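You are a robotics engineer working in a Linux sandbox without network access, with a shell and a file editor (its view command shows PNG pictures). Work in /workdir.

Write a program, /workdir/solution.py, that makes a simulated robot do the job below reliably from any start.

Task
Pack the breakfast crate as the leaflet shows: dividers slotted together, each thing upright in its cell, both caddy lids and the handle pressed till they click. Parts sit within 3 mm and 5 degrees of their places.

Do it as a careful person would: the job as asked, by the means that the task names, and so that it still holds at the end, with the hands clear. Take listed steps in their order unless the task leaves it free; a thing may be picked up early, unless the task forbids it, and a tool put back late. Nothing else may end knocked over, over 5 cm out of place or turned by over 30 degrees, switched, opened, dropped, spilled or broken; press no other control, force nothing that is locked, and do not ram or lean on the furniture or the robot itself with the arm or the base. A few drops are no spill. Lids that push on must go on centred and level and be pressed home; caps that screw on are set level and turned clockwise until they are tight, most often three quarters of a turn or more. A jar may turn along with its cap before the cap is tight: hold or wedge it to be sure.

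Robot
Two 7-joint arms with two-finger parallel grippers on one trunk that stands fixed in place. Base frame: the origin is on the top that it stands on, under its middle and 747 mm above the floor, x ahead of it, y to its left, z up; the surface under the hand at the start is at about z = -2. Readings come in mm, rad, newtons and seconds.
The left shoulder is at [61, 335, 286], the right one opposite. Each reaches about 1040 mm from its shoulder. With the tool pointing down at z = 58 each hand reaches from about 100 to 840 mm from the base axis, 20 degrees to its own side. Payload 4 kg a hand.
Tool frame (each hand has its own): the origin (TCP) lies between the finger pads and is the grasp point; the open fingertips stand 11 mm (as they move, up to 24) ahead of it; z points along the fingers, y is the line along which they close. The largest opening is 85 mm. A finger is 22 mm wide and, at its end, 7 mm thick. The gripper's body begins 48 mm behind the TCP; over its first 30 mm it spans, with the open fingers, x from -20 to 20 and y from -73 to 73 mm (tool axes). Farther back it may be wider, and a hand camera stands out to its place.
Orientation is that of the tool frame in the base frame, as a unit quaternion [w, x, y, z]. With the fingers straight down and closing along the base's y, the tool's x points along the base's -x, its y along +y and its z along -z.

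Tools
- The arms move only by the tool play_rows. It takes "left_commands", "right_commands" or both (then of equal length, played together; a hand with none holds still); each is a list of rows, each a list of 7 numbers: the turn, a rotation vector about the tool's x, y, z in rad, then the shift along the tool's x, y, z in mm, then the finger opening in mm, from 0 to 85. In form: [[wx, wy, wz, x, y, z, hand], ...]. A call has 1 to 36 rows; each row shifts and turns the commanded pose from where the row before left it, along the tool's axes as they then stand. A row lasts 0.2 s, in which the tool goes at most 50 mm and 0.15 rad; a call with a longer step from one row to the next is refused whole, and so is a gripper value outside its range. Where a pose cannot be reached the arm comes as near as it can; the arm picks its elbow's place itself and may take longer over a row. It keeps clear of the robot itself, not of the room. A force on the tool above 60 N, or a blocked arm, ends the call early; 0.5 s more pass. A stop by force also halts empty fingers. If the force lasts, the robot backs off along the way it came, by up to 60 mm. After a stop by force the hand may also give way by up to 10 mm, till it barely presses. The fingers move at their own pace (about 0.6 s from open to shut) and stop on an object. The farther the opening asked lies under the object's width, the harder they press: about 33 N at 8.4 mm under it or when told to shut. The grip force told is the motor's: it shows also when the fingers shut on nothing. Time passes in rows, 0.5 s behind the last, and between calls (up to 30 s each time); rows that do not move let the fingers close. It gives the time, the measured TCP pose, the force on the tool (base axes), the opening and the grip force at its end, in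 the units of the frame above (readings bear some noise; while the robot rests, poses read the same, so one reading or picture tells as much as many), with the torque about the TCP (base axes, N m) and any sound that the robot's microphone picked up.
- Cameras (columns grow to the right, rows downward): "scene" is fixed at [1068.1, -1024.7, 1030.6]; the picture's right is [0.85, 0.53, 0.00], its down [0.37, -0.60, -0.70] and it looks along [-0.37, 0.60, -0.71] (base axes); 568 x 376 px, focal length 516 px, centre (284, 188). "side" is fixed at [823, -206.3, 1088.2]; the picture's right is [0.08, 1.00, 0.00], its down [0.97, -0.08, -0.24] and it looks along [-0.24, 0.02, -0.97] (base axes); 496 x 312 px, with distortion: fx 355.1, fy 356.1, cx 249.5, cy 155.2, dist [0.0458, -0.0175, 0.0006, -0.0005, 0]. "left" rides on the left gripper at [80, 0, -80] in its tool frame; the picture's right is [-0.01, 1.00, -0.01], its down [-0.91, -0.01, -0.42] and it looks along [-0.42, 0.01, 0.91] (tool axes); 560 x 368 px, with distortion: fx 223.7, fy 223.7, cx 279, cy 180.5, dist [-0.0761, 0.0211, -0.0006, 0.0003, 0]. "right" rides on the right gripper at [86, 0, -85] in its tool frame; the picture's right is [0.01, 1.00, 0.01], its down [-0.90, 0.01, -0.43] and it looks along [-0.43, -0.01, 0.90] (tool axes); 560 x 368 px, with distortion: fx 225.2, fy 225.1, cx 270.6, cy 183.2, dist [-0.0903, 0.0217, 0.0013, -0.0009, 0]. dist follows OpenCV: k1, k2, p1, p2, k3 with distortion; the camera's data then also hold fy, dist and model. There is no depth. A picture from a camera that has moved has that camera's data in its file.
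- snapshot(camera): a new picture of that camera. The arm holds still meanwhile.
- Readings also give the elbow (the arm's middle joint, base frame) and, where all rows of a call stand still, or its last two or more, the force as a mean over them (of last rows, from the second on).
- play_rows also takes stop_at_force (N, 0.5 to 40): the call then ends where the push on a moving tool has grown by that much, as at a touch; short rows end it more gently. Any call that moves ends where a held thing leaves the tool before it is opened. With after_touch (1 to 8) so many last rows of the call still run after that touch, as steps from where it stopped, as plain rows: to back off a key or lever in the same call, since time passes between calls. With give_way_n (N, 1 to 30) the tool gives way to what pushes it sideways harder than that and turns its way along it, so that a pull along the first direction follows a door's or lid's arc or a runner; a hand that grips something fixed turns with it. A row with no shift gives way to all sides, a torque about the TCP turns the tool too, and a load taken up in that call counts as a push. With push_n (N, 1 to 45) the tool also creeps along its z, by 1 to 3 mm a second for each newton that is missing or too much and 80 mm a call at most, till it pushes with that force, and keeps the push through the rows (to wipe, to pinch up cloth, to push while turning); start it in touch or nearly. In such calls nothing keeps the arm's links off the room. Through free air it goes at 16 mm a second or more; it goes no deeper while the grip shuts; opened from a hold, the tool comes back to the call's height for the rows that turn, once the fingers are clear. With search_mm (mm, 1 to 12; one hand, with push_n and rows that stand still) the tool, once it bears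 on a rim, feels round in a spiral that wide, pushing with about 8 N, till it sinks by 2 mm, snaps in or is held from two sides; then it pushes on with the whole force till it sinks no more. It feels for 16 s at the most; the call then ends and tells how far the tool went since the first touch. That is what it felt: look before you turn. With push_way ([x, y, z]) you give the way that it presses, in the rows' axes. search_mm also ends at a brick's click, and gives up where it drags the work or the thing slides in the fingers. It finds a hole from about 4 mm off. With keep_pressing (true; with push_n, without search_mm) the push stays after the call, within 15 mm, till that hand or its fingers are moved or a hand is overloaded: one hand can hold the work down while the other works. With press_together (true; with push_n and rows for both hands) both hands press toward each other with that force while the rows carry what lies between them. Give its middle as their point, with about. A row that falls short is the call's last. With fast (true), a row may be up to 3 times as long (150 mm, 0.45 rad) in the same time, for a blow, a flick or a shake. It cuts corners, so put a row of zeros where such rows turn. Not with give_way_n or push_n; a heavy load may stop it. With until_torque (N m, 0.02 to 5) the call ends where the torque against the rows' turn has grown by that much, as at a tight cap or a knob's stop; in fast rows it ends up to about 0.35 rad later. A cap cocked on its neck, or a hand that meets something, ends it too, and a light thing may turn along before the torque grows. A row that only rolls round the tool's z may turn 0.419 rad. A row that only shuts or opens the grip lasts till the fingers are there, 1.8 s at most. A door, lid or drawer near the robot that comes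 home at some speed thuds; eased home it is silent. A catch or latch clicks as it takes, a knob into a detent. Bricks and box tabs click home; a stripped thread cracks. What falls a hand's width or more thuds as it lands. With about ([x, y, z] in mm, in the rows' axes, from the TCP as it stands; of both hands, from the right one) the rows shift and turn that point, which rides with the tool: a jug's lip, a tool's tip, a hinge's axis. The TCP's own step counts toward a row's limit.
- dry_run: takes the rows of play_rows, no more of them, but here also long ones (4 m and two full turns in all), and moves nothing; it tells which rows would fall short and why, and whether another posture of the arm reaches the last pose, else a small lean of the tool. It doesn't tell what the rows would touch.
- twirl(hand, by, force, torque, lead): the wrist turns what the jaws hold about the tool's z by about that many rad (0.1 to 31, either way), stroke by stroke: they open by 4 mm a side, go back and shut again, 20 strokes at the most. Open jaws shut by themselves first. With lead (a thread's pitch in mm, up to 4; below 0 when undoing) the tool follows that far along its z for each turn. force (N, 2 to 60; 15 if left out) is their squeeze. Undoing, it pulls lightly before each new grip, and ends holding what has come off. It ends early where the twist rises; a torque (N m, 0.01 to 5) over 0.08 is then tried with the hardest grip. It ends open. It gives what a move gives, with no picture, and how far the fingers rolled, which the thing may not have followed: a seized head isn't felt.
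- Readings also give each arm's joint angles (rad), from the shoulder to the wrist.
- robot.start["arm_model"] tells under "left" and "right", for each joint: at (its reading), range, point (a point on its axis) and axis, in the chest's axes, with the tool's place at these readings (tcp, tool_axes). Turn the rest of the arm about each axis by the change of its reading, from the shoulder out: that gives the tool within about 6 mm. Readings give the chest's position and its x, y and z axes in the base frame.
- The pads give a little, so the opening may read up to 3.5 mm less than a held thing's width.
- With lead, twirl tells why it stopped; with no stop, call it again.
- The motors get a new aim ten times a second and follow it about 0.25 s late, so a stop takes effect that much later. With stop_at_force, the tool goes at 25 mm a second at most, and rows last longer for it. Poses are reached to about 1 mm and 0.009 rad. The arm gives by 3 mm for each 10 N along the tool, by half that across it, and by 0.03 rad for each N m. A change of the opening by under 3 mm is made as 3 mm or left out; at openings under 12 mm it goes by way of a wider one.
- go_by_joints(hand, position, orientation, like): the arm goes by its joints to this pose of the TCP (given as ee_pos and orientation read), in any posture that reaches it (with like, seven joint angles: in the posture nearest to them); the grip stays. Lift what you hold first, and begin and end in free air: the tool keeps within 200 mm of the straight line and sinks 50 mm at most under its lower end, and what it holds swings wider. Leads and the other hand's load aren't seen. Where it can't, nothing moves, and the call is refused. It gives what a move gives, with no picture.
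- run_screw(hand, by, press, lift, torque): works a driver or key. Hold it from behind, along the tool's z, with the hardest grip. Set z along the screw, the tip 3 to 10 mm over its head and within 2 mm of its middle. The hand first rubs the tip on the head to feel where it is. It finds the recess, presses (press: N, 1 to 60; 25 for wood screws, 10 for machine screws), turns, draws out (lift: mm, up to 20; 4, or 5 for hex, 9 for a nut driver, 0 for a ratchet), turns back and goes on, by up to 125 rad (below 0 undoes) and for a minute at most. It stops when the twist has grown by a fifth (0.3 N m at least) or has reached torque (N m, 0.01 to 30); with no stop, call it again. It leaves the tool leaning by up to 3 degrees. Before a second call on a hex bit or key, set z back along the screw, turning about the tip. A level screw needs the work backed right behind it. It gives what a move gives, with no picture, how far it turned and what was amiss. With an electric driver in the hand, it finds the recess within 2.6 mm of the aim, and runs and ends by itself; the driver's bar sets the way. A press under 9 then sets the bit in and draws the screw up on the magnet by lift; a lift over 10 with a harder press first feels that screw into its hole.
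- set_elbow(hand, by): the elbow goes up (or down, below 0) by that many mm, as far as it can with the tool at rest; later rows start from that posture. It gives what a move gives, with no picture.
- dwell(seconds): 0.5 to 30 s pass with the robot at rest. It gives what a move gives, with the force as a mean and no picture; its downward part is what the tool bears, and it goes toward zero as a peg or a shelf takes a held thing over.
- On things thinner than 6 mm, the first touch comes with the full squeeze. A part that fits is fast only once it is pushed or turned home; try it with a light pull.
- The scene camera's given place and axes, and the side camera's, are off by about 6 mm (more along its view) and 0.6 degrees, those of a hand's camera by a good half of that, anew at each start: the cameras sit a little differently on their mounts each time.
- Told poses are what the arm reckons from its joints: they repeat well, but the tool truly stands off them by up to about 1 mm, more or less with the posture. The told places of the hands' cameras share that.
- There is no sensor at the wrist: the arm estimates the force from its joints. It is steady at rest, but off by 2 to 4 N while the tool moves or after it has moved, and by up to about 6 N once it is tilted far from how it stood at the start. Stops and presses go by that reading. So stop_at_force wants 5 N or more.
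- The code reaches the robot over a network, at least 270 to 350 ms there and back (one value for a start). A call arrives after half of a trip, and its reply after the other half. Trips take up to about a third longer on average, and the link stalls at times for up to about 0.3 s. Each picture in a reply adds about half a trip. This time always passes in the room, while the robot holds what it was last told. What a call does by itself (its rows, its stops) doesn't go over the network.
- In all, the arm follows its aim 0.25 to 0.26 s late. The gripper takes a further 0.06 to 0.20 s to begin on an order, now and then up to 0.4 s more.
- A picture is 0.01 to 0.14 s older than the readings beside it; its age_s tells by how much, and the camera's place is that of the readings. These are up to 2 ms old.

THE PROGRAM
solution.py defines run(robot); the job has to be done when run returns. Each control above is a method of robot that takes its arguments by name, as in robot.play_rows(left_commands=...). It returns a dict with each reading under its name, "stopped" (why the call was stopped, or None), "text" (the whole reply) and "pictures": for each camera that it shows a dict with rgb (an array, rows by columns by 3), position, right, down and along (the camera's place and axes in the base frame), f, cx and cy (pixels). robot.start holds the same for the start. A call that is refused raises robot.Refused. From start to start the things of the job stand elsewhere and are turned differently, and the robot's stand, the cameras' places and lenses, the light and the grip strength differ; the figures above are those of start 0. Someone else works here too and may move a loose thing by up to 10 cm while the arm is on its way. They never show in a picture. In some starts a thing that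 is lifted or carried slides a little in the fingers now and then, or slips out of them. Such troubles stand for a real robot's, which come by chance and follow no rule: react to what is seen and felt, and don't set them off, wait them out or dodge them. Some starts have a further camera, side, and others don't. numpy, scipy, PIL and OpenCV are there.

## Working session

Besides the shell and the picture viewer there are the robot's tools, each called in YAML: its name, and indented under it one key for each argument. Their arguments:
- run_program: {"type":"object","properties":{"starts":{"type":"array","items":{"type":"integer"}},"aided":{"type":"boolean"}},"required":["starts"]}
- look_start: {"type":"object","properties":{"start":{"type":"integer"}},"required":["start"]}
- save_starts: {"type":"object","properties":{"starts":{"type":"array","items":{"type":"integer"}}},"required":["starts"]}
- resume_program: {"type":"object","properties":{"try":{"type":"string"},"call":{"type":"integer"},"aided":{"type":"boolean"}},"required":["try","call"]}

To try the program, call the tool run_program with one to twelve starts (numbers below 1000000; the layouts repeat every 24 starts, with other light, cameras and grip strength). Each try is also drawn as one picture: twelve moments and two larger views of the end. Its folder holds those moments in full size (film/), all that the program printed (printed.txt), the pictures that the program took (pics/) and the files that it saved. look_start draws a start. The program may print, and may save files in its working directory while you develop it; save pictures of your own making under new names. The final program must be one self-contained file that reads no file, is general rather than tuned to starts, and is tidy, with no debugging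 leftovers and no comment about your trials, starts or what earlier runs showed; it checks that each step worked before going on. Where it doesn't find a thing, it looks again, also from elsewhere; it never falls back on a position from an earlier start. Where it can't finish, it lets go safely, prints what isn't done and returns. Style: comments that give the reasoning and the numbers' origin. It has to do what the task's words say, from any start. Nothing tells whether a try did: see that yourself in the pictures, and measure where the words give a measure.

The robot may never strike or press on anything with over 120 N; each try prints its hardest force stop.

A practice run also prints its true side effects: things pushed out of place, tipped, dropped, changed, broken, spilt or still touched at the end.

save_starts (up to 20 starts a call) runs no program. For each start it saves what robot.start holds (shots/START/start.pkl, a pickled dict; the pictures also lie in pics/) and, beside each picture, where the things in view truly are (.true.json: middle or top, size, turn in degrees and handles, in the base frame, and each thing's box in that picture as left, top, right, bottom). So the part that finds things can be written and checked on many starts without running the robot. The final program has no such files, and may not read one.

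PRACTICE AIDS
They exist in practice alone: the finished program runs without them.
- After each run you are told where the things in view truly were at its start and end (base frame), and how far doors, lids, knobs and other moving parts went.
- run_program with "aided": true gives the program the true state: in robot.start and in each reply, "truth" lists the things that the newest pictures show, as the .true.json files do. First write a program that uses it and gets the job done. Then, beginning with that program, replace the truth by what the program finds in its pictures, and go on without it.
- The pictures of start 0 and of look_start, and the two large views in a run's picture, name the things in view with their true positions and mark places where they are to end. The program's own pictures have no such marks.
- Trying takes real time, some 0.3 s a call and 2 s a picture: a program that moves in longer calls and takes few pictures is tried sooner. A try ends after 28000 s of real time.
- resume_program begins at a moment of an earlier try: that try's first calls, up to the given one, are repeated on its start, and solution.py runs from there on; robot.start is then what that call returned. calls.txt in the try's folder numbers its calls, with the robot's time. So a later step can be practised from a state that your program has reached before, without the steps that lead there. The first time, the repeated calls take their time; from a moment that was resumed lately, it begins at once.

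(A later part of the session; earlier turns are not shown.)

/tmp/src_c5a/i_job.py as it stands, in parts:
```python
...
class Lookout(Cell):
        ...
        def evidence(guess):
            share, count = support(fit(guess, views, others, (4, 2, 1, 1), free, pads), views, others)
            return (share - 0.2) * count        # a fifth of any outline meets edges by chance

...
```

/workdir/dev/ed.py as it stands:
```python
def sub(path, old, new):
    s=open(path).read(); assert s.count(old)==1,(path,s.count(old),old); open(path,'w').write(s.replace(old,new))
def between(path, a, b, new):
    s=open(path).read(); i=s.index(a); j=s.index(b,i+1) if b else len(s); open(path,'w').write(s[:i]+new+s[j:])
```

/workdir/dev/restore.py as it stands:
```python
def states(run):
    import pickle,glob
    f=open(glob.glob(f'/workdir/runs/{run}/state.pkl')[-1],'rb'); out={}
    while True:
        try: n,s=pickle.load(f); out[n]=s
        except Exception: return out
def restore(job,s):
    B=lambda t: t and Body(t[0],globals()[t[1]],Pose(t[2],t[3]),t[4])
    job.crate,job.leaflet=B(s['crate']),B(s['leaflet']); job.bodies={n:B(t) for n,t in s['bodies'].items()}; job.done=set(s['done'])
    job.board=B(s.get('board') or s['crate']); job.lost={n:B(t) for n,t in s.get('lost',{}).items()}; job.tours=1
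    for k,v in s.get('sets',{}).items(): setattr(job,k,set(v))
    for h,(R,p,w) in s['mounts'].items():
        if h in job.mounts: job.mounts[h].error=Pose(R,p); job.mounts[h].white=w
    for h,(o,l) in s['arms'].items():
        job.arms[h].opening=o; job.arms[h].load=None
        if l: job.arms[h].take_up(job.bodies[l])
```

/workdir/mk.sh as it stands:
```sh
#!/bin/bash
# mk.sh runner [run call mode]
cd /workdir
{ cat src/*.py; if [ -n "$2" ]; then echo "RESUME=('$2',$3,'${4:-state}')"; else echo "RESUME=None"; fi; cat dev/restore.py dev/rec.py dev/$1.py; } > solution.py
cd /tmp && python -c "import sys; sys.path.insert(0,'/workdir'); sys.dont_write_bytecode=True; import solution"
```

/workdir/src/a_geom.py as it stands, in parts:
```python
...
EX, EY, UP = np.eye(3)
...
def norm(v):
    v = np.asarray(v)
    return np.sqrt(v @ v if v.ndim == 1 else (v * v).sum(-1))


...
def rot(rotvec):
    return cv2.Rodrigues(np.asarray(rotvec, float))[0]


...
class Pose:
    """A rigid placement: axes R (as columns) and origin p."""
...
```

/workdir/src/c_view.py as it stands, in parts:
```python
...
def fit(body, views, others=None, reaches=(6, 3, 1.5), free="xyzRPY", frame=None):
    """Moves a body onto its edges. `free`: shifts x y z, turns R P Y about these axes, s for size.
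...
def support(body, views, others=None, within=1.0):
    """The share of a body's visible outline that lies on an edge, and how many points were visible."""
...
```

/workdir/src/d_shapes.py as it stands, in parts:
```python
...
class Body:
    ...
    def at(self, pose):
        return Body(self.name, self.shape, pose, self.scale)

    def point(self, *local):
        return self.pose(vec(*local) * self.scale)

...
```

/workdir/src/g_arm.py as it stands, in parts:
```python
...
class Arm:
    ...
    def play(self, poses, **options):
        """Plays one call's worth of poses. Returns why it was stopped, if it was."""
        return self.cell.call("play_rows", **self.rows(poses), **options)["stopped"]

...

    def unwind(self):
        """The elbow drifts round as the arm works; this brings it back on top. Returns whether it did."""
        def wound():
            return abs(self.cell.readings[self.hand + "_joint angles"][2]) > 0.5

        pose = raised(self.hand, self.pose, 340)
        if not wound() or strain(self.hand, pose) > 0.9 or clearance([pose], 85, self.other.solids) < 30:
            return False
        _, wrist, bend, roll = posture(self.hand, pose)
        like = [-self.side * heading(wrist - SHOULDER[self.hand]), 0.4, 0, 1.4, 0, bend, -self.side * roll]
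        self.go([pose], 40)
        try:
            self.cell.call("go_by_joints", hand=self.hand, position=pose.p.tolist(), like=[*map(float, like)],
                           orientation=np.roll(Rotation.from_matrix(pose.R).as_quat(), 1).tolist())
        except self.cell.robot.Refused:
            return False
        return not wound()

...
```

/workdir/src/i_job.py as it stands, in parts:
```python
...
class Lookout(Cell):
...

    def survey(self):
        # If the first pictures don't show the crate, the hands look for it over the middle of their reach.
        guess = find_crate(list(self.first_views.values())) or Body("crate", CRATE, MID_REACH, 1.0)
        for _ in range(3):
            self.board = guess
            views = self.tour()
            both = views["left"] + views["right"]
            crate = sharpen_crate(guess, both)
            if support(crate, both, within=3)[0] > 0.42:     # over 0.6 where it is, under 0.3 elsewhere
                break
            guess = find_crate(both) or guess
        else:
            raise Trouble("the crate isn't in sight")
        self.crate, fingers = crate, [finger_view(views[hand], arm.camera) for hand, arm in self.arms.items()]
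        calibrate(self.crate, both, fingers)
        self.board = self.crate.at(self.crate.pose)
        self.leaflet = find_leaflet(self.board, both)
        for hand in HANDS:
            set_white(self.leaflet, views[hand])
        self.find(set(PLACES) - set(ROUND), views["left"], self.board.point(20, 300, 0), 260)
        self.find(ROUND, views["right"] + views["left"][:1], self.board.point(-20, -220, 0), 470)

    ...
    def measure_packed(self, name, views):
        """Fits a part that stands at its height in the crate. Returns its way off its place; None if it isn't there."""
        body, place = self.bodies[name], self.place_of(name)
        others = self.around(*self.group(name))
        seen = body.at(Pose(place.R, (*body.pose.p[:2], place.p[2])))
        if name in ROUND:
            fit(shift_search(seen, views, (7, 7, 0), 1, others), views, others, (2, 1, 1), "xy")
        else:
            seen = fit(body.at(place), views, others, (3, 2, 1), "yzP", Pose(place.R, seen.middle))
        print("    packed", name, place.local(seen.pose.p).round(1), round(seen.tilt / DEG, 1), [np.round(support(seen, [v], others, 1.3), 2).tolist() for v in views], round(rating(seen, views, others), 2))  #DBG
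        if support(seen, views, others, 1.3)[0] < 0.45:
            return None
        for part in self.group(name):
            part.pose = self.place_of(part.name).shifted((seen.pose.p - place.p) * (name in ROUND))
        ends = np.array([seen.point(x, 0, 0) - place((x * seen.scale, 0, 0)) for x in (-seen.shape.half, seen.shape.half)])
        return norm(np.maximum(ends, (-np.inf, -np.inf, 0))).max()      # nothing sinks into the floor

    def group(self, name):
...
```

```bash
cd /workdir; PYTHONPATH=dev python - <<'E'
from ed import *
sub('src/g_arm.py','''    def unwind(self):
''','''    def unroll(self):
        """The last joint starts near one of its stops, where `posture` can't tell which; this rolls it half way back."""
        turn = -0.5 * self.side * self.cell.readings[self.hand + "_joint angles"][6]
        self.play([self.pose * Pose(rot(share * turn * UP)) for share in np.linspace(0.2, 1, 5)])

    def unwind(self):
''')
sub('src/i_job.py','''    def survey(self):
''','''    def survey(self):
        """Finds the crate, calibrates the hands' cameras on it, and finds the parts."""
        for arm in self.arms.values():
            arm.unroll()
''')
sub('src/i_job.py','''            if support(crate, both, within=3)[0] > 0.42:     # over 0.6 where it is, under 0.3 elsewhere
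''','''            # Over half of its outline lies on edges where it truly is, and under 0.3 elsewhere.
            if min(map(len, views.values())) > 3 and support(crate, both, within=3)[0] > 0.42:
''')
sub('src/i_job.py','''        else:
            seen = fit(body.at(place), views, others, (3, 2, 1), "yzP", Pose(place.R, seen.middle))
''','''        else:       # a divider or the handle may stand proud at either end
            tries = [body.at(place * Pose(rot((a - b) / (2 * body.shape.half) * EY), (0, 0, (a + b) / 2)))
                     for a, b in itertools.product((0, 2.5, 5, 7.5), repeat=2)]
            seen = max((fit(guess, views, others, (2, 1), "y", place) for guess in tries),
                       key=lambda guess: evidence(guess, views, others, 1, 0.2))
''')
sub('src/i_job.py','''        ends = np.array([seen.point(x, 0, 0) - place((x * seen.scale, 0, 0)) for x in (-seen.shape.half, seen.shape.half)])
        return norm(np.maximum(ends, (-np.inf, -np.inf, 0))).max()      # nothing sinks into the floor
''','''        return max(norm(seen.point(x, 0, 0) - body.at(place).point(x, 0, 0)) for x in (-body.shape.half, body.shape.half))
''')
E
cat src/a_geom.py src/b_hand.py src/h_grasp.py
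```

```text
import functools
import heapq
import itertools

import cv2
import numpy as np
from scipy import ndimage
from scipy.spatial.transform import Rotation

# ----------------------------------------------------------------------------------------------
# Geometry. Lengths are in mm, angles in rad, everything in the robot's base frame unless said.
# ----------------------------------------------------------------------------------------------

DEG = np.pi / 180
EX, EY, UP = np.eye(3)


def vec(*values):
    return np.array(values, float)


def norm(v):
    v = np.asarray(v)
    return np.sqrt(v @ v if v.ndim == 1 else (v * v).sum(-1))


def unit(v):
    return v / (norm(v)[..., None] + 1e-12)


def cross(a, b):
    (ax, ay, az), (bx, by, bz) = a.T, b.T
    return np.array([ay * bz - az * by, az * bx - ax * bz, ax * by - ay * bx]).T


def rot(rotvec):
    return cv2.Rodrigues(np.asarray(rotvec, float))[0]


def rotvec(R):
    return Rotation.from_matrix(R).as_rotvec()


def wrap(angle):
    return (angle + np.pi) % (2 * np.pi) - np.pi


def heading(v):
    return np.arctan2(v[1], v[0])


def level(angle):
    return vec(np.cos(angle), np.sin(angle), 0)


def angle_between(a, b):
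    return np.arctan2(norm(cross(a, b)), a @ b)


def turn_onto(a, b):
    """The smallest rotation that takes the direction a onto b."""
    axis = cross(a, b)
    if norm(axis) < 1e-9:
        axis = cross(a, EX if abs(a[0]) < 0.9 else EY)
    return rot(unit(axis) * angle_between(a, b))


def best_apart(points, scores, spacing, most, least):
    """Indices of the best points, no two of them closer than `spacing`."""
    order = np.argsort(-scores)[:np.count_nonzero(scores > least)]
    chosen = []
    while len(order) and len(chosen) < most:
        chosen.append(order[0])
        order = order[norm(points[order] - points[order[0]]) > spacing]
    return chosen


class Pose:
    """A rigid placement: axes R (as columns) and origin p."""

    def __init__(self, R=np.eye(3), p=(0, 0, 0)):
        self.R, self.p = R, np.array(p, float)

    def __call__(self, points):
        return np.asarray(points, float) @ self.R.T + self.p

    def __mul__(self, other):
        return Pose(self.R @ other.R, self(other.p))

    def inverse(self):
        return Pose(self.R.T, -self.p @ self.R)

    def local(self, points):
        return (points - self.p) @ self.R

    def shifted(self, by):
        return Pose(self.R, self.p + by)

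    def turned(self, R, about):
        return Pose(R @ self.R, about + R @ (self.p - about))

    def toward(self, other, share):
        return Pose(self.R @ rot(share * rotvec(self.R.T @ other.R)), self.p + share * (other.p - self.p))

    def gap(self, other):
        """Distance and angle to another pose."""
        return norm(other.p - self.p), np.arccos(np.clip((np.sum(self.R * other.R) - 1) / 2, -1, 1))

    @property
    def x(self):
        return self.R[:, 0]

    @property
    def y(self):
        return self.R[:, 1]

    @property
    def z(self):
        return self.R[:, 2]


def backed(pose, distance):
    return pose.shifted(-distance * pose.z)


class Solids:
    """A set of boxes and cylinders; it tells distances and what is hidden behind it."""

    def __init__(self, centre, axes, half, is_round):
        self.centre, self.axes, self.half, self.is_round = centre, axes, half, is_round

    @staticmethod
    def box(x, y, z):
        spans = np.array([x, y, z], float)
        return Solids(spans.mean(1)[None], np.eye(3)[None], np.ptp(spans, axis=1)[None] / 2, np.array([False]))

    @staticmethod
    def rod(a, b, radius):
        a, b = np.asarray(a, float), np.asarray(b, float)
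        return Solids((a + b)[None] / 2, turn_onto(UP, unit(b - a))[None],
                      vec(radius, radius, norm(b - a) / 2)[None], np.array([True]))

    @staticmethod
    def join(sets):
        sets = list(sets) or [Solids.box((0, 1), (0, 1), (-9000, -8999))]
        return Solids(*(np.concatenate([getattr(s, key) for s in sets])
                        for key in ("centre", "axes", "half", "is_round")))

    def placed(self, pose, scale=1.0):
        return Solids(pose(self.centre * scale), pose.R @ self.axes, self.half * scale, self.is_round)

    def grown(self, by):
        return Solids(self.centre, self.axes, self.half + by, self.is_round)

    def only(self, keep):
        return Solids(self.centre[keep], self.axes[keep], self.half[keep], self.is_round[keep])

    def surface(self, pitch):
        """Points all over the solids' surfaces."""
        clouds = []
        for centre, axes, half, is_round in zip(self.centre, self.axes, self.half, self.is_round):
            cube = np.array(list(itertools.product(*(np.linspace(-1, 1, 2 + int(2 * h / pitch)) for h in half))))
            cube = cube[np.abs(cube).max(1) == 1]
            if is_round:
                cube[:, :2] = unit(cube[:, :2]) * np.abs(cube[:, :2]).max(1, keepdims=True)
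            clouds.append(centre + (cube * half) @ axes.T)
        return np.concatenate(clouds)

    def _local(self, points):
        """The points in each solid's axes: three arrays, solids by points."""
        rows = self.axes.transpose(2, 0, 1)
        return (rows @ points.T - (rows * self.centre).sum(-1)[..., None]).astype(np.float32)

    def distances(self, points):
        """Signed distances, solids by points."""
        x, y, z = np.abs(self._local(points))
        half = self.half.astype(np.float32)
        r = self.is_round
        x[r], y[r] = np.hypot(x[r], y[r]), -1e4
        x, y, z = x - half[:, :1], y - half[:, 1:2], z - half[:, 2:]
        outside = np.sqrt(np.maximum(x, 0) ** 2 + np.maximum(y, 0) ** 2 + np.maximum(z, 0) ** 2)
        return outside + np.minimum(np.maximum(np.maximum(x, y), z), 0)

    def distance(self, points):
        return self.distances(np.atleast_2d(points)).min(0, initial=1e4)

    def near(self, points, reach):
        return self.only(self.distances(np.atleast_2d(points)).min(1) < reach)

    def hides(self, points, eye, grow=0.0):
        """For each point: does its line of sight from the eye cross a solid (grown by so much)?"""
        if not len(points) or not len(self.half):
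            return np.zeros(len(points), bool)
        start = self._local(points)
        way = self._local(eye[None]) - start
        way[np.abs(way) < 1e-6] = 1e-6
        half = np.maximum(self.half + grow, 0.01).T[..., None].astype(np.float32)
        middle, spread = -start / way, half / np.abs(way)
        r = self.is_round
        run = way[0, r] ** 2 + way[1, r] ** 2
        nearest = -(start[0, r] * way[0, r] + start[1, r] * way[1, r]) / run
        inside = half[0, r] ** 2 - (start[0, r] * way[1, r] - start[1, r] * way[0, r]) ** 2 / run
        middle[:2, r] = nearest
        spread[:2, r] = np.sign(inside) * np.sqrt(np.abs(inside) / run)
        return (np.maximum((middle - spread).max(0), 0) < np.minimum((middle + spread).min(0), 1)).any(0)


# ----------------------------------------------------------------------------------------------
# The hand's shape, in the tool frame. Finger and palm are from the robot's description; linkage,
# camera and wrist were measured in pictures that one hand took of the other.
# ----------------------------------------------------------------------------------------------

def tip_reach(opening):
    """How far the fingertips stand ahead of the TCP: they swing on 57.5 mm links, 11 (open) to 24 mm."""
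    return np.sqrt(57.5 ** 2 - (opening / 2 - 5.5) ** 2) - 33


def hand_solids(opening):
    w, tip = opening / 2, tip_reach(opening)
    parts = [Solids.box((-20, 20), (-22, 22), (-75, -48)),
             Solids.box((-22, 22), (-44, 44), (-102, -68)),
             Solids.rod((0, 0, -100), (0, 0, -200), 39),
             Solids.box((37, 72), (-5, 5), (-127, -100)),
             Solids.box((66, 107), (-15, 15), (-119, -80)),
             Solids.box((30, 84), (-47, 47), (-174, -136))]
    for side in (-1, 1):
        parts += [Solids.box((-11, 11), (side * w, side * (w + 7.5)), (tip - 38, tip)),
                  Solids.box((-8, 8), (side * w, side * (w + 12.5)), (tip - 40, tip - 6)),
                  Solids.box((-14, 14), (side * (w + 2), side * (w + 17)), (tip - 52, tip - 37)),
                  Solids.box((-14, 14), (side * (w + 2), side * (w + 31)), (tip - 58, tip - 43))]
        for width, (y0, z0), (y1, z1) in ((19.5, (13, -77), (w + 7.5, tip - 45)),
                                          (14, (57 + w / 8, -62 - w * 0.6), (w + 25.5, tip - 51))):
            a, b = vec(0, side * y0, z0), vec(0, side * y1, z1)
            link = Solids.box((-width, width), (-6, 6), (-5, norm(b - a) + 4))
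            parts.append(link.placed(Pose(turn_onto(UP, unit(b - a)), a)))
    return Solids.join(parts)


# The arm as shoulder, elbow and wrist; lengths and joint ranges are those of the robot's arm model.
SHOULDER = {"left": vec(61, 335, 286), "right": vec(61, -335, 286)}
UPPER_ARM, FOREARM, WRIST_TO_TCP = 421, 314, 310
HANDS = tuple(SHOULDER)
MID_REACH = Pose(p=(480, 0, 0))


PATCH = 16


@functools.cache
def hand_cloud(opening):
    """Points on the hand, and how far each is to stay off things: the farther from the tips, the more.

    For speed they are sorted into patches: also given are the patches' middles, and each point's patch.
    """
    solids = hand_solids(opening)
    fingers = solids.centre[:, 2] > tip_reach(opening) - 30
    points = np.vstack([solids.only(fingers).surface(3.5), solids.only(~fingers).surface(12)])
    margins = np.r_[np.clip((-points[:, 2] - 10) / 15, 0, 6), 50, 55, 70, 80]
    points = np.vstack([points, [(0, 0, -z) for z in np.linspace(220, WRIST_TO_TCP, 4)]])
    middles = best_apart(points, 1 + margins, PATCH, len(points), 0)
    return points, margins, middles, norm(points[:, None] - points[middles]).argmin(1)


def clearance(poses, opening, obstacles, cargo=()):
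    """The least room that the hand, and points that it carries, have at these poses; 40 mm at the most."""
    points, margins, middles, patch = hand_cloud(round(opening))
    room = 40.0
    for pose in poses:
        near = obstacles.near(pose((20, 0, -120)), 320)
        rough = near.distances(pose(points[middles])) - margins[middles]
        room = rough.min(initial=room)
        close = rough < room + PATCH
        if close.any():
            some = close.any(0)[patch]
            room = (near.only(close.any(1)).distance(pose(points[some])) - margins[some]).min(initial=room)
        if len(cargo):
            room = near.near(pose(cargo[::20]), room + 60).distance(pose(cargo)).min(initial=room)
    return room


def tool_pose(readings, hand):
    w, x, y, z = readings[hand + "_orientation"]
    return Pose(Rotation.from_quat([x, y, z, w]).as_matrix(), readings[hand + "_ee_pos"])


def arm_solids(hand, tool, elbow, opening):
    shoulder, wrist = SHOULDER[hand], tool((0, 0, -WRIST_TO_TCP))
    return Solids.join([hand_solids(np.clip(opening, 0, 85)).placed(tool),
                        Solids.rod(tool((0, 0, -200)), tool((0, 0, -WRIST_TO_TCP - 45)), 55),
                        Solids.rod(wrist, elbow, 55), Solids.rod(elbow, shoulder, 60),
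                        Solids.rod(shoulder * (1, 1, 0), shoulder + 50 * UP, 55)])


def robot_solids(readings, hands=HANDS):
    return Solids.join(arm_solids(hand, tool_pose(readings, hand), vec(*readings[hand + "_elbow"]),
                                  readings[hand + "_gripper_width"]) for hand in hands)




# ----------------------------------------------------------------------------------------------
# Grasps
# ----------------------------------------------------------------------------------------------

class Grasp:
    """A tool pose in a body's frame, with the width held, the opening on the way in, and a merit (0 at best)."""

    def __init__(self, tips, way, yaw, width, opening, merit):
        self.pose = Pose(tool_axes(way, yaw), tips - way * tip_reach(width))
        self.width, self.opening, self.merit = width, opening, merit
        self.rub = 0.0      # how much deeper it is aimed, so that the closing tips are sure to sweep the table


def top_grasps(body, pitches=(0, -12, 12, -24, 24)):
    """Grasps from above, with which a thing can go into its place.

    The hand may lean in the plane of its pads, which leaves the thing upright: 12 degrees add 64 mm to its reach.
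    """
    shape, scale, yaws = body.shape, body.scale, (0, np.pi)
    if shape is HANDLE:
        width, kinds = 16 * scale, [(0, 26, 45, 0)]     # place along the part, depth, opening, merit
    elif shape in (LONG, SHORT):
        # A deep grip near the middle holds best; between close neighbours a narrow, shallow one has to do.
        width, kinds = 4 * scale, [(x * scale, depth, opening, -abs(x) / 30 + (depth - 24) / 6 + 1 - 16 / opening)
                                   for x in ((0, -30, 30, -60, 60) if shape is LONG else (0, -55, 55))
                                   for depth in (24, 5.2) for opening in (16, 11, 8)]
    else:
        # As deep as leaves the fingertips above the dividers, and for a lid above the table.
        depth = {BOTTLE: 18, TUBE: 26, CADDY: 24, JAR: 18, SHAKER: 23, LID: 11.5}[shape]
        width, yaws = 2 * scale * shape.radius_at(shape.height - np.arange(depth - 4)).max(), np.arange(0, 360, 15) * DEG
        kinds = [(0, depth * scale, width + spare, 1.3 - 24 / spare) for spare in (9, 18)]
    return [Grasp(vec(x, 0, body.height - depth + 0.1 * abs(pitch)),
                  np.sin(pitch * DEG) * level(yaw) - np.cos(pitch * DEG) * UP, yaw, width, opening, merit - abs(pitch) / 8)
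            for x, depth, opening, merit in kinds for pitch in pitches for yaw in yaws]


def side_grasps(body):
    """Grasps across a round thing that leave its top 40 mm free for the other hand."""
    grasps = []
    for z, pitch, around in itertools.product(np.arange(13, min(body.height - 42, 62), 8), (-35, -18, 0, 18, 35),
                                              np.arange(-45, 46, 15)):
        out = level(heading(body.pose.R[2]) + around * DEG)
        way = -np.cos(pitch * DEG) * out - np.sin(pitch * DEG) * UP
        width = 2 * body.scale * body.shape.radius_at(z / body.scale)
        merit = -abs(z - 0.4 * body.height) / 20 - abs(pitch) / 20 - abs(around) / 15
        grasps += [Grasp(z * UP + past * way, way, heading(out) + yaw, width, width + spare, merit + 1.2 - 24 / spare)
                   for yaw in (0, np.pi) for past, spare in ((13, 20), (13, 10), (5, 6))]
    return grasps


def end_grasps(body):
    """Grasps toward one end of a fallen divider or handle, which leave its middle free for the other hand."""
    if body.shape is HANDLE:    # each kind: the roll round the part's length, the width held, the tips' way past the axle
        axle, ends, kinds = HANDLE_BAR, (70, 95), [(roll, 16, past) for roll in range(45, 316, 15) for past in (7.5, 18)]
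    else:
        axle, ends, kinds = DIVIDER_HEIGHT / 2, (54, 76), [(180, 4, 2), *itertools.product((90, 270), [44], (1.8, 7))]
    grasps = []
    for (roll, width, past), end, side, pitch, yaw, spare in itertools.product(
            kinds, ends, (-1, 1), (0, -15, 15), (0, np.pi), (6, 18)):
        way = np.sin(pitch * DEG) * EX - np.cos(pitch * DEG) * UP
        grasp = Grasp(vec(side * end, 0, 0.1 * abs(pitch) - past), way, yaw, width * body.scale, width * body.scale + spare,
                      past / 6 - end / 25 - abs(pitch) / 8 - 18 / spare)
        grasp.pose = Pose(rot(roll * DEG * EX), axle * body.scale * UP) * grasp.pose
        grasp.rub = 2.5 * (past < 2)
        grasps.append(grasp)
    return [grasp for grasp in grasps + top_grasps(body) if (body.pose * grasp.pose).z[2] < -0.5]


def grasps_of(body):
    return (top_grasps if body.tilt < 30 * DEG else side_grasps if body.name in ROUND else end_grasps)(body)


def by_top(hold):
    return hold.z[2] < -0.8


def room_for(pose, opening, width, obstacles):
    """The room that the fingers have on their way in to a grasp and as they close."""
    room = clearance([pose], width, obstacles)
    return room if room < -6 else min(room, clearance([backed(pose, back) for back in (0, 15, 60)], opening, obstacles))


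def cramp(room):
    """What a lack of room takes off a grasp's merit. Places are known to about 1 mm, so below that it is steep."""
    return 10 * max(0.8 - room, 0) + 0.4 * max(8 - room, 0) if room > -6 else np.inf


def effort(hand, pose):
    """What an awkward posture takes off a merit."""
    worst = max(strain(hand, pose), strain(hand, backed(pose, 70)))
    return 8 * worst ** 2 + 0.4 * abs(posture(hand, pose)[3]) if worst < 1 else np.inf


def meeting_axes(give, take):
    """Turns of a body at which two hands, with these poses in its frame, come from either side and from above."""
    across = unit(give.z - take.z)
    down = unit(give.z + take.z - 0.01 * give.x)
    own = np.array([across, unit(cross(down, across)), unit(cross(across, cross(down, across)))])
    return [rot(bearing * DEG * UP) @ rot(tilt * DEG * EX) @ rot(slope * DEG * EY) @ FLIP @ own
            for bearing in range(0, 360, 15) for tilt in (-40, -20, 0, 20, 40) for slope in (-15, 0, 15)]
```

```bash
cd /workdir; cat src/e_find.py src/f_round.py
```

```text
# ----------------------------------------------------------------------------------------------
# Finding things without a first guess
# ----------------------------------------------------------------------------------------------

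def grid_points(frame, xs, ys, z=0.0):
    x, y = np.meshgrid(xs, ys, indexing="ij")
    return frame(np.stack([x, y, np.full(x.shape, z)], -1))


def edge_field(views, points):
    """Edges in a plane of grid points, as a mean over the views: strength times e^(2i direction).

    Edges that truly lie in the plane fall on the same cells in every view; others are smeared out.
    """
    total, count = np.zeros(points.shape[:2] + (2,), np.float32), np.zeros(points.shape[:2], np.float32)
    for view in views:
        pixels, seen = view.project(points)
        seen &= view.sample(pixels, view.open) > 0.5
        total += seen[..., None] * orientations(tones_of(cv2.GaussianBlur(view.sample(pixels), (0, 0), 0.7)))
        count += seen
    return total / (count[..., None] + 0.3)


def peaks(score, spacing, most, least=0.0):
    """Indices of the highest local maxima."""
    top = (score == ndimage.maximum_filter(score, spacing)) & (score > least)
    return np.argwhere(top)[np.argsort(-score[top])[:most]]


def turned_field(field, angle):
    """The field in axes turned by `angle` about the grid's middle: above 0 for edges across the new x."""
    side = len(field)
    matrix = cv2.getRotationMatrix2D(((side - 1) / 2,) * 2, -angle / DEG, 1)
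    return cv2.warpAffine(field @ np.float32([np.cos(2 * angle), np.sin(2 * angle)]), matrix, (side, side))


def find_crate(views):
    """The crate, by the rectangle of its rim, anywhere in the arms' reach. None if it isn't seen."""
    pitch, rim = 3, 44
    cells = pitch * np.arange(-190, 191)
    field = edge_field(views, grid_points(MID_REACH, cells, cells, rim))
    half_x, half_y = round(92 / pitch), round(122 / pitch)
    angles = np.arange(-90, 90, 3) * DEG
    scores = []
    for angle in angles:
        across = turned_field(field, angle)
        long, short = cv2.blur(across, (2 * half_y, 5)), cv2.blur(-across, (5, 2 * half_x))
        sides = [np.roll(long, k * half_x, 0) for k in (-1, 1)] + [np.roll(short, k * half_y, 1) for k in (-1, 1)]
        scores.append(np.prod(np.maximum(sides, 0.02), 0))
    best, which = np.max(scores, 0), np.argmax(scores, 0)
    tried = []
    for i, j in peaks(best, 7, 5):
        R = rot(angles[which[i, j]] * UP)
        crate = Body("crate", CRATE, Pose(R, MID_REACH.p + R @ vec(cells[i], cells[j], rim - 38)), 1.0)
        fit(crate, views, reaches=(8, 6, 4), free="xyzY")
        tried.append((support(crate, views, within=4)[0], crate))
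    score, crate = max(tried, key=lambda pair: pair[0], default=(0, None))
    return crate if score > 0.45 else None


def sharpen_crate(crate, views):
    """The crate's true size and height. Its two rim edges are easily mixed up, so several guesses are tried."""
    tries = []
    for scale, rise in itertools.product((0.96, 0.987, 1.013, 1.04), (-7, 0, 7)):
        guess = Body("crate", CRATE, crate.pose.shifted(rise * UP), scale)
        fit(shift_search(guess, views, (8, 8, 0), 2), views, reaches=(3, 2), free="xyzYs")
        tries.append(guess)
    return max(tries, key=lambda body: support(body, views, within=1.5)[0])




def ground(board, points):
    """The height of the board, or beside it of the table, under the points."""
    return board.pose.p[2] - BOARD_THICKNESS * board.scale * (norm(past_board(board, points)) > 0)


def past_board(board, points):
    """The level way from the board's edge out to each point; zero over the board."""
    local = board.pose.local(points)
    low, high = board.scale * np.array([BOARD_X, BOARD_Y, (-1e4, 1e4)]).T
    return (local - np.clip(local, low, high)) @ board.pose.R.T


def stroke_votes(view, pixels, strokes):
    """How well edges run along the strokes at these pixels, 0 to 1."""
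    du, dv = np.moveaxis(unit(strokes), -1, 0)
    field = view.sample(pixels, view.field)
    return np.maximum(field[..., 0] * (du * du - dv * dv) - field[..., 1] * (2 * du * dv), 0) ** 2


def mean_votes(views, centres, votes_in):
    """The mean of votes_in(view, which centres) over those views that show each centre."""
    total, count = np.zeros(len(centres)), np.zeros(len(centres))
    for view in views:
        pixels, seen = view.project(centres)
        seen[seen] = view.open[pixels[seen, 1].astype(int), pixels[seen, 0].astype(int)]
        if seen.any():
            weight = np.minimum(1, (350 / norm(centres[seen] - view.pose.p)) ** 2)      # far views tell less
            total[seen] += weight * votes_in(view, seen)
            count[seen] += weight
    return total / (count + 0.5)


def rim_votes(views, centres, axes, radius):
    """How well each circle shows."""
    turns = np.array([level(a)[:2] for a in np.arange(16) * np.pi / 8], np.float32)
    first = unit(cross(axes, EX))
    spokes = radius * np.stack([first, cross(axes, first)], 1)

    def votes_in(view, seen):
        ends = [view.project(centres[seen, None] + k * spokes[seen])[0].astype(np.float32) for k in (-1, 1)]
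        middle, halves = (ends[1] + ends[0]).mean(1, keepdims=True) / 2, (ends[1] - ends[0]) / 2
        return stroke_votes(view, middle + turns @ halves, np.roll(turns, 4, 0) @ halves).mean(1)
    return mean_votes(views, centres, votes_in)


def flank_votes(views, centres, axes, radius):
    """How well both flanks of each 40 mm length of cylinder show."""
    shares = np.linspace(0, 1, 5, dtype=np.float32)[:, None]

    def votes_in(view, seen):
        aside = radius * unit(cross(axes[seen], centres[seen] - view.pose.p))
        flanks = []
        for flank in (centres[seen] - aside, centres[seen] + aside):
            a, b = (view.project(flank + k * axes[seen])[0][:, None].astype(np.float32) for k in (-20, 20))
            flanks.append(stroke_votes(view, a + shares * (b - a), b - a).mean(1))
        return np.sqrt(flanks[0] * flanks[1])
    return mean_votes(views, centres, votes_in)


def disc(middle, reach, pitches, angle=0.0):
    xs, ys = (np.arange(-reach, reach + 1, pitch) for pitch in pitches)
    points = grid_points(Pose(rot(angle * UP), middle), xs, ys).reshape(-1, 3)
    return points[norm(points - middle) < reach]


def on_table(board, points):
    """Those of the points that lie over the table, put down onto it or the board."""
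    x = board.pose.local(points)[:, 0]
    points = points[(x < 250) & (points[:, 0] > -30)]
    points[:, 2] = ground(board, points)
    return points


def standing_guesses(shape, board, views, middle, reach, most):
    feet = on_table(board, disc(middle, reach, (2.5, 2.5)))
    axes = np.tile(UP, (len(feet), 1))
    if shape is LID:        # a lid that is partly on the board slopes from its edge down to the table
        out = past_board(board, feet)
        slope = np.where(norm(out) < LID.radius, BOARD_THICKNESS / (LID.radius + norm(out)), 0) * (norm(out) > 0)
        axes = unit(axes + slope[:, None] * unit(out))
        feet[:, 2] += LID.radius * slope
    radius, height = board.scale * shape.profile[-2 if shape is SHAKER else -1]
    scores = rim_votes(views, feet + height * axes, axes, radius)
    return [(scores[k], Pose(turn_onto(UP, axes[k]), feet[k])) for k in best_apart(feet, scores, 15, most, 0.25)]


def fallen_guesses(board, leaflet, views, middle, reach, most):
    """Poses somewhere along the axes of things that lie, or lean on the leaflet."""
    radius = 21 * board.scale
    centres, axes = [], []
    for angle in np.arange(0, 360, 7.5) * DEG:
        spots = on_table(board, disc(middle, reach, (14, 2.5), angle))
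        x, y, _ = leaflet.pose.local(spots).T
        for rise in np.arange(0, 45, 13) * DEG:
            if rise and level(angle) @ leaflet.pose.x < -0.3:
                centres.append(spots[(abs(x - 20) < 45) & (abs(y) < 240)] + (radius + 35 * np.sin(rise)) * UP)
            elif not rise and angle < np.pi:
                centres.append(spots + radius * UP)
            else:
                continue
            axes.append(np.tile(np.cos(rise) * level(angle) + np.sin(rise) * UP, (len(centres[-1]), 1)))
    scores = np.concatenate([flank_votes(views, *pair, radius) for pair in zip(centres, axes)])
    centres, axes = np.concatenate(centres), np.concatenate(axes)
    return [(scores[k], Pose(turn_onto(UP, axes[k]), centres[k])) for k in best_apart(centres, scores, 30, most, 0.25)]


def find_leaflet(board, views):
    """The leaflet stands on the table behind the board; it is looked for at all turns up to 24 degrees."""
    tries = []
    for angle in np.arange(-24, 25, 4) * DEG:
        guess = Body("leaflet", LEAFLET, Pose(board.pose.R @ rot(angle * UP), board.point(-230, -20, -6)), 1.0)
        tries.append(fit(shift_search(guess, views, (70, 120, 0), 5), views, reaches=(10, 6, 3), free="xyY"))
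    best = max(tries, key=lambda body: support(body, views, within=3)[0])
    return fit(best, views, reaches=(6, 3, 2), free="xyzYs")


def skin(body, eye, heights, angles):
    """Points on the side of a round thing that faces the eye: heights by angles."""
    facing = heading(body.pose.local(eye))
    heights, out = np.array(heights, float), np.array([level(facing + a) for a in angles])
    return body.pose(body.scale * (body.shape.radius_at(heights)[:, None, None] * out + heights[:, None, None] * UP))


def plain_spots(body, eye):
    """Points at which a part shows its own colour to the eye."""
    if not isinstance(body.shape, Lathe):
        side = np.sign(body.pose.local(eye)[1])
        return np.array([body.point(x, 2 * side, body.shape.height - 8) for x in (-75, -45, -15, 15, 45, 75)])
    steep = unit(eye - body.middle) @ body.pose.z
    flank = skin(body, eye, body.shape.plain, (-0.7, 0, 0.7)).reshape(-1, 3)
    top = np.array([body.point(*13 * level(a)[:2], body.shape.height) for a in range(6)])
    return np.vstack([flank[:9 * (abs(steep) < 0.93)], top[:6 * (steep > 0.5 and body.shape is not CADDY)]])


def colour_of(body, views, others=None):
    """A part's tones against the leaflet's white; None if none of its plain parts is in sight."""
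    tones = []
    for view in views:
        points = plain_spots(body, view.pose.p)
        rgb = view.sample(view.project(points)[0][None])[0, view.sees(points, others)]
        tones += list(tones_of(rgb / view.mount.white))
    return np.median(tones, 0) if tones else None


def set_white(leaflet, views):
    """Takes a camera's colour cast and brightness from the leaflet's paper."""
    card = leaflet.pose * Pose(rot(60 * DEG * EY))
    points = grid_points(card, np.arange(-270, 0, 15), np.arange(-180, 181, 15)).reshape(-1, 3)
    rgb = np.concatenate([view.sample(view.project(points)[0][None])[0, view.sees(points)] for view in views])
    views[0].mount.white = np.percentile(rgb, 70, axis=0) / 200


# The round things: shape, and tones in white light (brightness, red against green, yellow against blue).
ROUND = {
    "milk": (BOTTLE, (5.4, 0, 0)), "orange juice": (BOTTLE, (4.8, 0.54, 0.82)),
    "berry juice": (BOTTLE, (4.6, 0.39, -0.21)), "water": (BOTTLE, (4.9, -0.28, -0.35)),
    "tea": (CADDY, (4.35, -0.39, 0.16)), "muesli": (TUBE, (4.7, -0.68, -0.28)),
    "biscuits": (TUBE, (5.1, 0.43, 0.04)), "coffee": (CADDY, (4.25, 0.28, 0.3)),
    "tea lid": (LID, (4.8, -0.43, 0.15)), "coffee lid": (LID, (4.7, 0.31, 0.28)),
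    "jam": (JAR, (4.5, 0.93, 0.37)), "salt": (SHAKER, (5.35, 0, 0)),
    "pepper": (SHAKER, (4.2, 0, 0)), "honey": (JAR, (4.9, 0.19, 0.86))}
WOODS = {"divider": (4.2, 0.35, 0.48), "handle": (4.75, 0.37, 0.42)}


def colour_gap(tones, name):
    """How far tones lie from a thing's own, in units of their usual spread.

    Sheen halves or doubles a colour's strength but leaves its hue, so strong colours count by hue alone.
    """
    def scaled(t):
        return np.r_[t[0] / 0.25, t[1:] / np.hypot(0.5, norm(t[1:])) / 0.15]

    own = vec(*ROUND[name][1] if name in ROUND else WOODS["handle" if name == "handle" else "divider"])
    return 1.5 if tones is None else norm(scaled(tones) - scaled(own))


def rating(body, views, others, name=None):
    """How surely the pictures show this part here: 0.6 to 0.9 where it is, mostly below 0.4 elsewhere."""
    share, count = support(body, views, others, 1.3)
    return share * count / (count + 5) - 0.02 * colour_gap(colour_of(body, views, others), name or body.name) ** 2


def ink(body, views, height):
    """How much print there is at a height of a round thing: brightness that changes along its axis."""
    amounts = [0.0]
    for view in views:
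        points = skin(body, view.pose.p, height + np.arange(-9, 10), np.linspace(-1, 1, 21))
        if abs(unit(view.pose.p - body.middle) @ body.pose.z) < 0.8 and view.sees(points[::9, 10]).all():
            light = tones_of(view.sample(view.project(points)[0]))[..., 0]
            amounts.append(np.abs(light[3:] - light[:-3]).mean())
    return sum(amounts)


def upended(body):
    return body.at(body.pose.turned(rot(np.pi * body.pose.x), body.middle))


def best_views(views, point, most):
    """The nearest of the views that show a point."""
    return sorted((v for v in views if v.sees(point[None])[0]), key=lambda v: norm(v.pose.p - point))[:most]


def settle_fallen(shape, guess, scale, views, others):
    """A shape laid along the guessed axis, at the place and with the end up that suit the pictures best."""
    body = Body("", shape, guess.shifted(-guess.z * shape.height / 2), scale)
    tries = [body] if guess.z[2] > 0.1 else [body, upended(body)]
    for body in tries:
        fit(shift_search(body, views, (0, 0, 50), 2, others, body.pose.R), views, others, (5, 3, 2))
    body = max(tries, key=lambda b: support(b, views, others, 1.3)[0])
    if shape in (TUBE, CADDY, SHAKER) and abs(body.pose.z[2]) < 0.15:      # their ends look alike
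        body = max(body, upended(body), key=lambda b: ink(b, views, shape.lettering))
    return body


def overlap(a, b):
    axis = np.linspace(a.point(0, 0, 6), a.point(0, 0, a.shape.height - 6), 8)
    return b.solids.distance(axis).min() < 10


def find_round(names, board, leaflet, views, middle, reach, known):
    """The named round things within reach of a point, each with a rating; `known` bodies are in the way."""
    found = {}

    def in_the_way():
        return Solids.join(b.solids for b in [*known, *(body for _, body in found.values())])

    def choose(bodies, least):
        rated, others = [], in_the_way()
        for body in bodies:
            near = best_views(views, body.middle, 7)
            rated += [(rating(body, near, others, name), name, body) for name in names if ROUND[name][0] is body.shape]
        for value, name, body in sorted(rated, key=lambda entry: -entry[0]):
            taken = [*known, *(b for _, b in found.values())]
            if DEBUG and value > .3 and not any(overlap(body, other) for other in taken): DEBUG.append((name, round(value, 2), name in found, round(body.tilt / DEG)))  #DBG
            if value > least and name not in found and not any(overlap(body, other) for other in taken):
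                found[name] = value, Body(name, body.shape, body.pose, body.scale)

    def missing_shapes():
        return list(dict.fromkeys(ROUND[name][0] for name in names if name not in found))

    standing = []
    for shape in missing_shapes():
        for _, pose in standing_guesses(shape, board, views, middle, reach, 8):
            around = ground(board, pose.p + 15 * np.array([level(a) for a in range(6)]))
            for z in {pose.p[2]} if shape is LID else set(around):      # at the board's edge: on it or beside it
                body = Body("", shape, Pose(pose.R, (*pose.p[:2], z)), board.scale)
                standing.append(fit(body, best_views(views, body.top, 7), in_the_way(), (5, 3, 2),
                                    "xyzRP" if shape is LID else "xy"))
    choose(standing, 0.55)
    fallen, others = [], in_the_way()
    if set(missing_shapes()) - {LID}:
        guesses = [pose for _, pose in fallen_guesses(board, leaflet, views, middle, reach, 30)]
        for pose in [pose for pose in guesses if others.distance(pose.p) > 10][:14]:
            fallen += [settle_fallen(shape, pose, board.scale, best_views(views, pose.p, 4), others)
                       for shape in missing_shapes() if shape is not LID]
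    choose(standing + fallen, 0.42)
    return found


def strip_guesses(views, middle, reach, heights, width, halves):
    """Level strips, by the edges on both sides: (half length, pose of the strip's middle), the best first.

    Each edge lies at one of the heights; only a strip as wide as a divider's face can be seen to slope sideways.
    """
    pitch, guesses = 1.5, []
    cells = pitch * np.arange(-int(reach / pitch), int(reach / pitch) + 1)
    fields = {z: edge_field(views, grid_points(Pose(p=(*middle[:2], z)), cells, cells)) for z in heights}
    pairs = [(a, b) for a in heights for b in heights if abs(a - b) <= 0.9 * width * (width > 30)]
    for angle in np.arange(-90, 90, 1.25) * DEG:
        edges = {z: cv2.blur(-turned_field(field, angle), (3 if width > 10 else 1, 1)) for z, field in fields.items()}
        for (a, b), half in itertools.product(pairs, halves):
            slope = np.arcsin((b - a) / width)
            aside = round(width / 2 * np.cos(slope) / pitch)
            both = np.minimum(np.roll(edges[a], aside, 1), np.roll(edges[b], -aside, 1))
            # Where the edges are missing a longer strip loses, where they go on it gains.
            score = half * (cv2.blur(both, (1, round(2 * half / pitch))) - 0.22)
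            for i, j in peaks(score, (41, 5), 8) if score.max() > 0 else ():
                plane = Pose(rot(angle * UP), (*middle[:2], (a + b) / 2))
                guesses.append((score[i, j], half, plane * Pose(rot(slope * EX), (cells[i], cells[j], 0))))
    return [guess[1:] for guess in sorted(guesses, key=lambda guess: -guess[0])]


def settle_bar(guesses, kinds, views, others, free):
    """The best fit from some guesses. Glare may hide part of a long bar, so each length is tried from either end."""
    tries = [Body(bar.name, shape, bar.pose * Pose(p=(x * bar.scale, 0, 0)), bar.scale) for bar in guesses
             for shape in kinds for x in {bar.shape.half - shape.half, 0, shape.half - bar.shape.half}]
    for body in tries:
        fit(shift_search(body, views, (16, 2, 0), 1, others, body.pose.R), views, others, (5, 3), "xyzY")
        fit(body, views, others, (4, 2, 1.5), free, Pose(body.pose.R, body.middle))
    return max(tries, key=lambda body: evidence(body, views, others))


def bars_apart(bars, known, gap, most):
    """The first few of the bars whose spines keep a gap from the known bodies and from each other."""
    kept = []
    for bar in bars:
        z = HANDLE_BAR if bar.shape is HANDLE else 30
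        spine = np.linspace(*(bar.point(k * bar.shape.half, 0, z) for k in (-0.7, 0.7)), 9)
        if len(kept) < most and Solids.join(b.solids for b in known + kept).distance(spine).min() > gap:
            kept.append(bar)
    return kept


def standing_bars(shapes, board, views, middle, reach, known):
    """Dividers on edge, or handles on their legs, that may be near a point."""
    by_half = {shape.half * board.scale: shape for shape in shapes}
    name, height, width = ("handle", HANDLE_BAR, 18) if HANDLE in shapes else ("", DIVIDER_HEIGHT, 4)
    tops = board.point(0, 0, height)[2] - vec(0, BOARD_THICKNESS)
    bars = bars_apart((Body(name, by_half[half], backed(pose, height * board.scale), board.scale)
                       for half, pose in strip_guesses(views, middle, reach, tops, width, by_half)), known, 9, len(shapes) + 3)
    for k, bar in enumerate(bars):
        others = Solids.join(b.solids for b in known + bars[:len(shapes)] if b is not bar)
        bars[k] = settle_bar([bar], by_half.values(), views, others, "xyzPY")
        yield rating(bars[k], views, others), bars[k]


def slots_seen(divider, views):
    """How much the places of a divider's slots differ from the wood beside them."""
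    points = np.array([[divider.point(x + aside, 0, z) for aside in (-7, 0, 7)] for x, z in divider.shape.slots])
    steps = [np.diff(tones_of(view.sample(view.project(points)[0])), 2, 1)[view.sees(points[:, 1])] for view in views]
    return norm(np.concatenate(steps)).sum()


def fallen_bars(shapes, board, views, middle, reach, known):
    """Dividers or handles that may lie or lean near a point. Edges close to known bodies are theirs and don't count."""
    scale, others = board.scale, Solids.join(b.solids for b in known).grown(2.5)
    if HANDLE in shapes:        # its bar is the strip; the legs may point any way
        model, pivot, heights, width = Body("handle", HANDLE, None, scale), HANDLE_BAR, np.arange(0, 120, 8), 18
    else:
        model, pivot, heights, width = Body("", SHORT, None, scale), DIVIDER_HEIGHT / 2, np.arange(-6, 52, 7), 45 * scale

    def best(bars, within):
        return sorted(bars, key=lambda bar: -evidence(bar, best_views(views, bar.middle, 5), others, within))

    strips = strip_guesses(views, middle, reach, board.pose.p[2] + heights, width, [model.shape.half * scale])
    guesses = [model.at(backed(pose * Pose(rot(90 * DEG * EX)), pivot * scale)) for _, pose in strips[:600]]
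    for bar in bars_apart(best(guesses, 2), known, 1, 10):
        near, axle = best_views(views, bar.middle, 5), bar.point(0, 0, pivot)
        if bar.shape is HANDLE:
            rolled = [bar.at(bar.pose.turned(rot(roll * DEG * bar.pose.x), axle)) for roll in range(0, 360, 5)]
            bar = settle_bar(best(rolled, 4)[:3], [HANDLE], near, others, "xyzRPY")
        else:
            bar = settle_bar([bar], set(shapes), near, others, "xyzRPY")
            if abs(bar.pose.z[2]) < 0.12:       # flat, to within the fit's error
                bar.pose = bar.pose.turned(turn_onto(bar.pose.z, level(heading(bar.pose.z))), bar.middle)
            bar = max(bar, upended(bar), key=lambda b: slots_seen(b, near))
        if DEBUG: DEBUG.append((len(strips), bar.shape.half, round(rating(bar, near, others), 2), round(evidence(bar, near, others)), round(bar.tilt / DEG), bar.middle.round()))  #DBG
        # Among so many guesses, a few odd edges fit well by chance; a true bar shows 110 points' evidence or more.
        yield rating(bar, near, others) * np.clip(evidence(bar, near, others) / 140, 0, 1), bar


def find_bars(shapes, board, views, middle, reach, known):
    """Dividers, or the handle, near a point: one for each of `shapes` at the most."""
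    missing, rated, found = list(shapes), [], []
    for candidates, least in ((standing_bars, 0.57), (fallen_bars, 0.45)):
        if missing:
            rated += candidates(missing, board, views, middle, reach, known + found)
        for value, bar in sorted(rated, key=lambda pair: -pair[0]):
            if value > least and bar.shape in missing and bars_apart([bar], found, 1, 1):
                missing.remove(bar.shape)
                found.append(bar)
    return found
DEBUG = []  #DBG
```

```bash
cd /workdir; PYTHONPATH=dev python - <<'E'
from ed import *
sub('src/g_arm.py','np.linspace(0.2, 1, 5)])','np.arange(1, 12) / 11])')
E
./mk.sh run1; rm -rf runs/01[0-3]_*/pics
```

```text
(no output)
```

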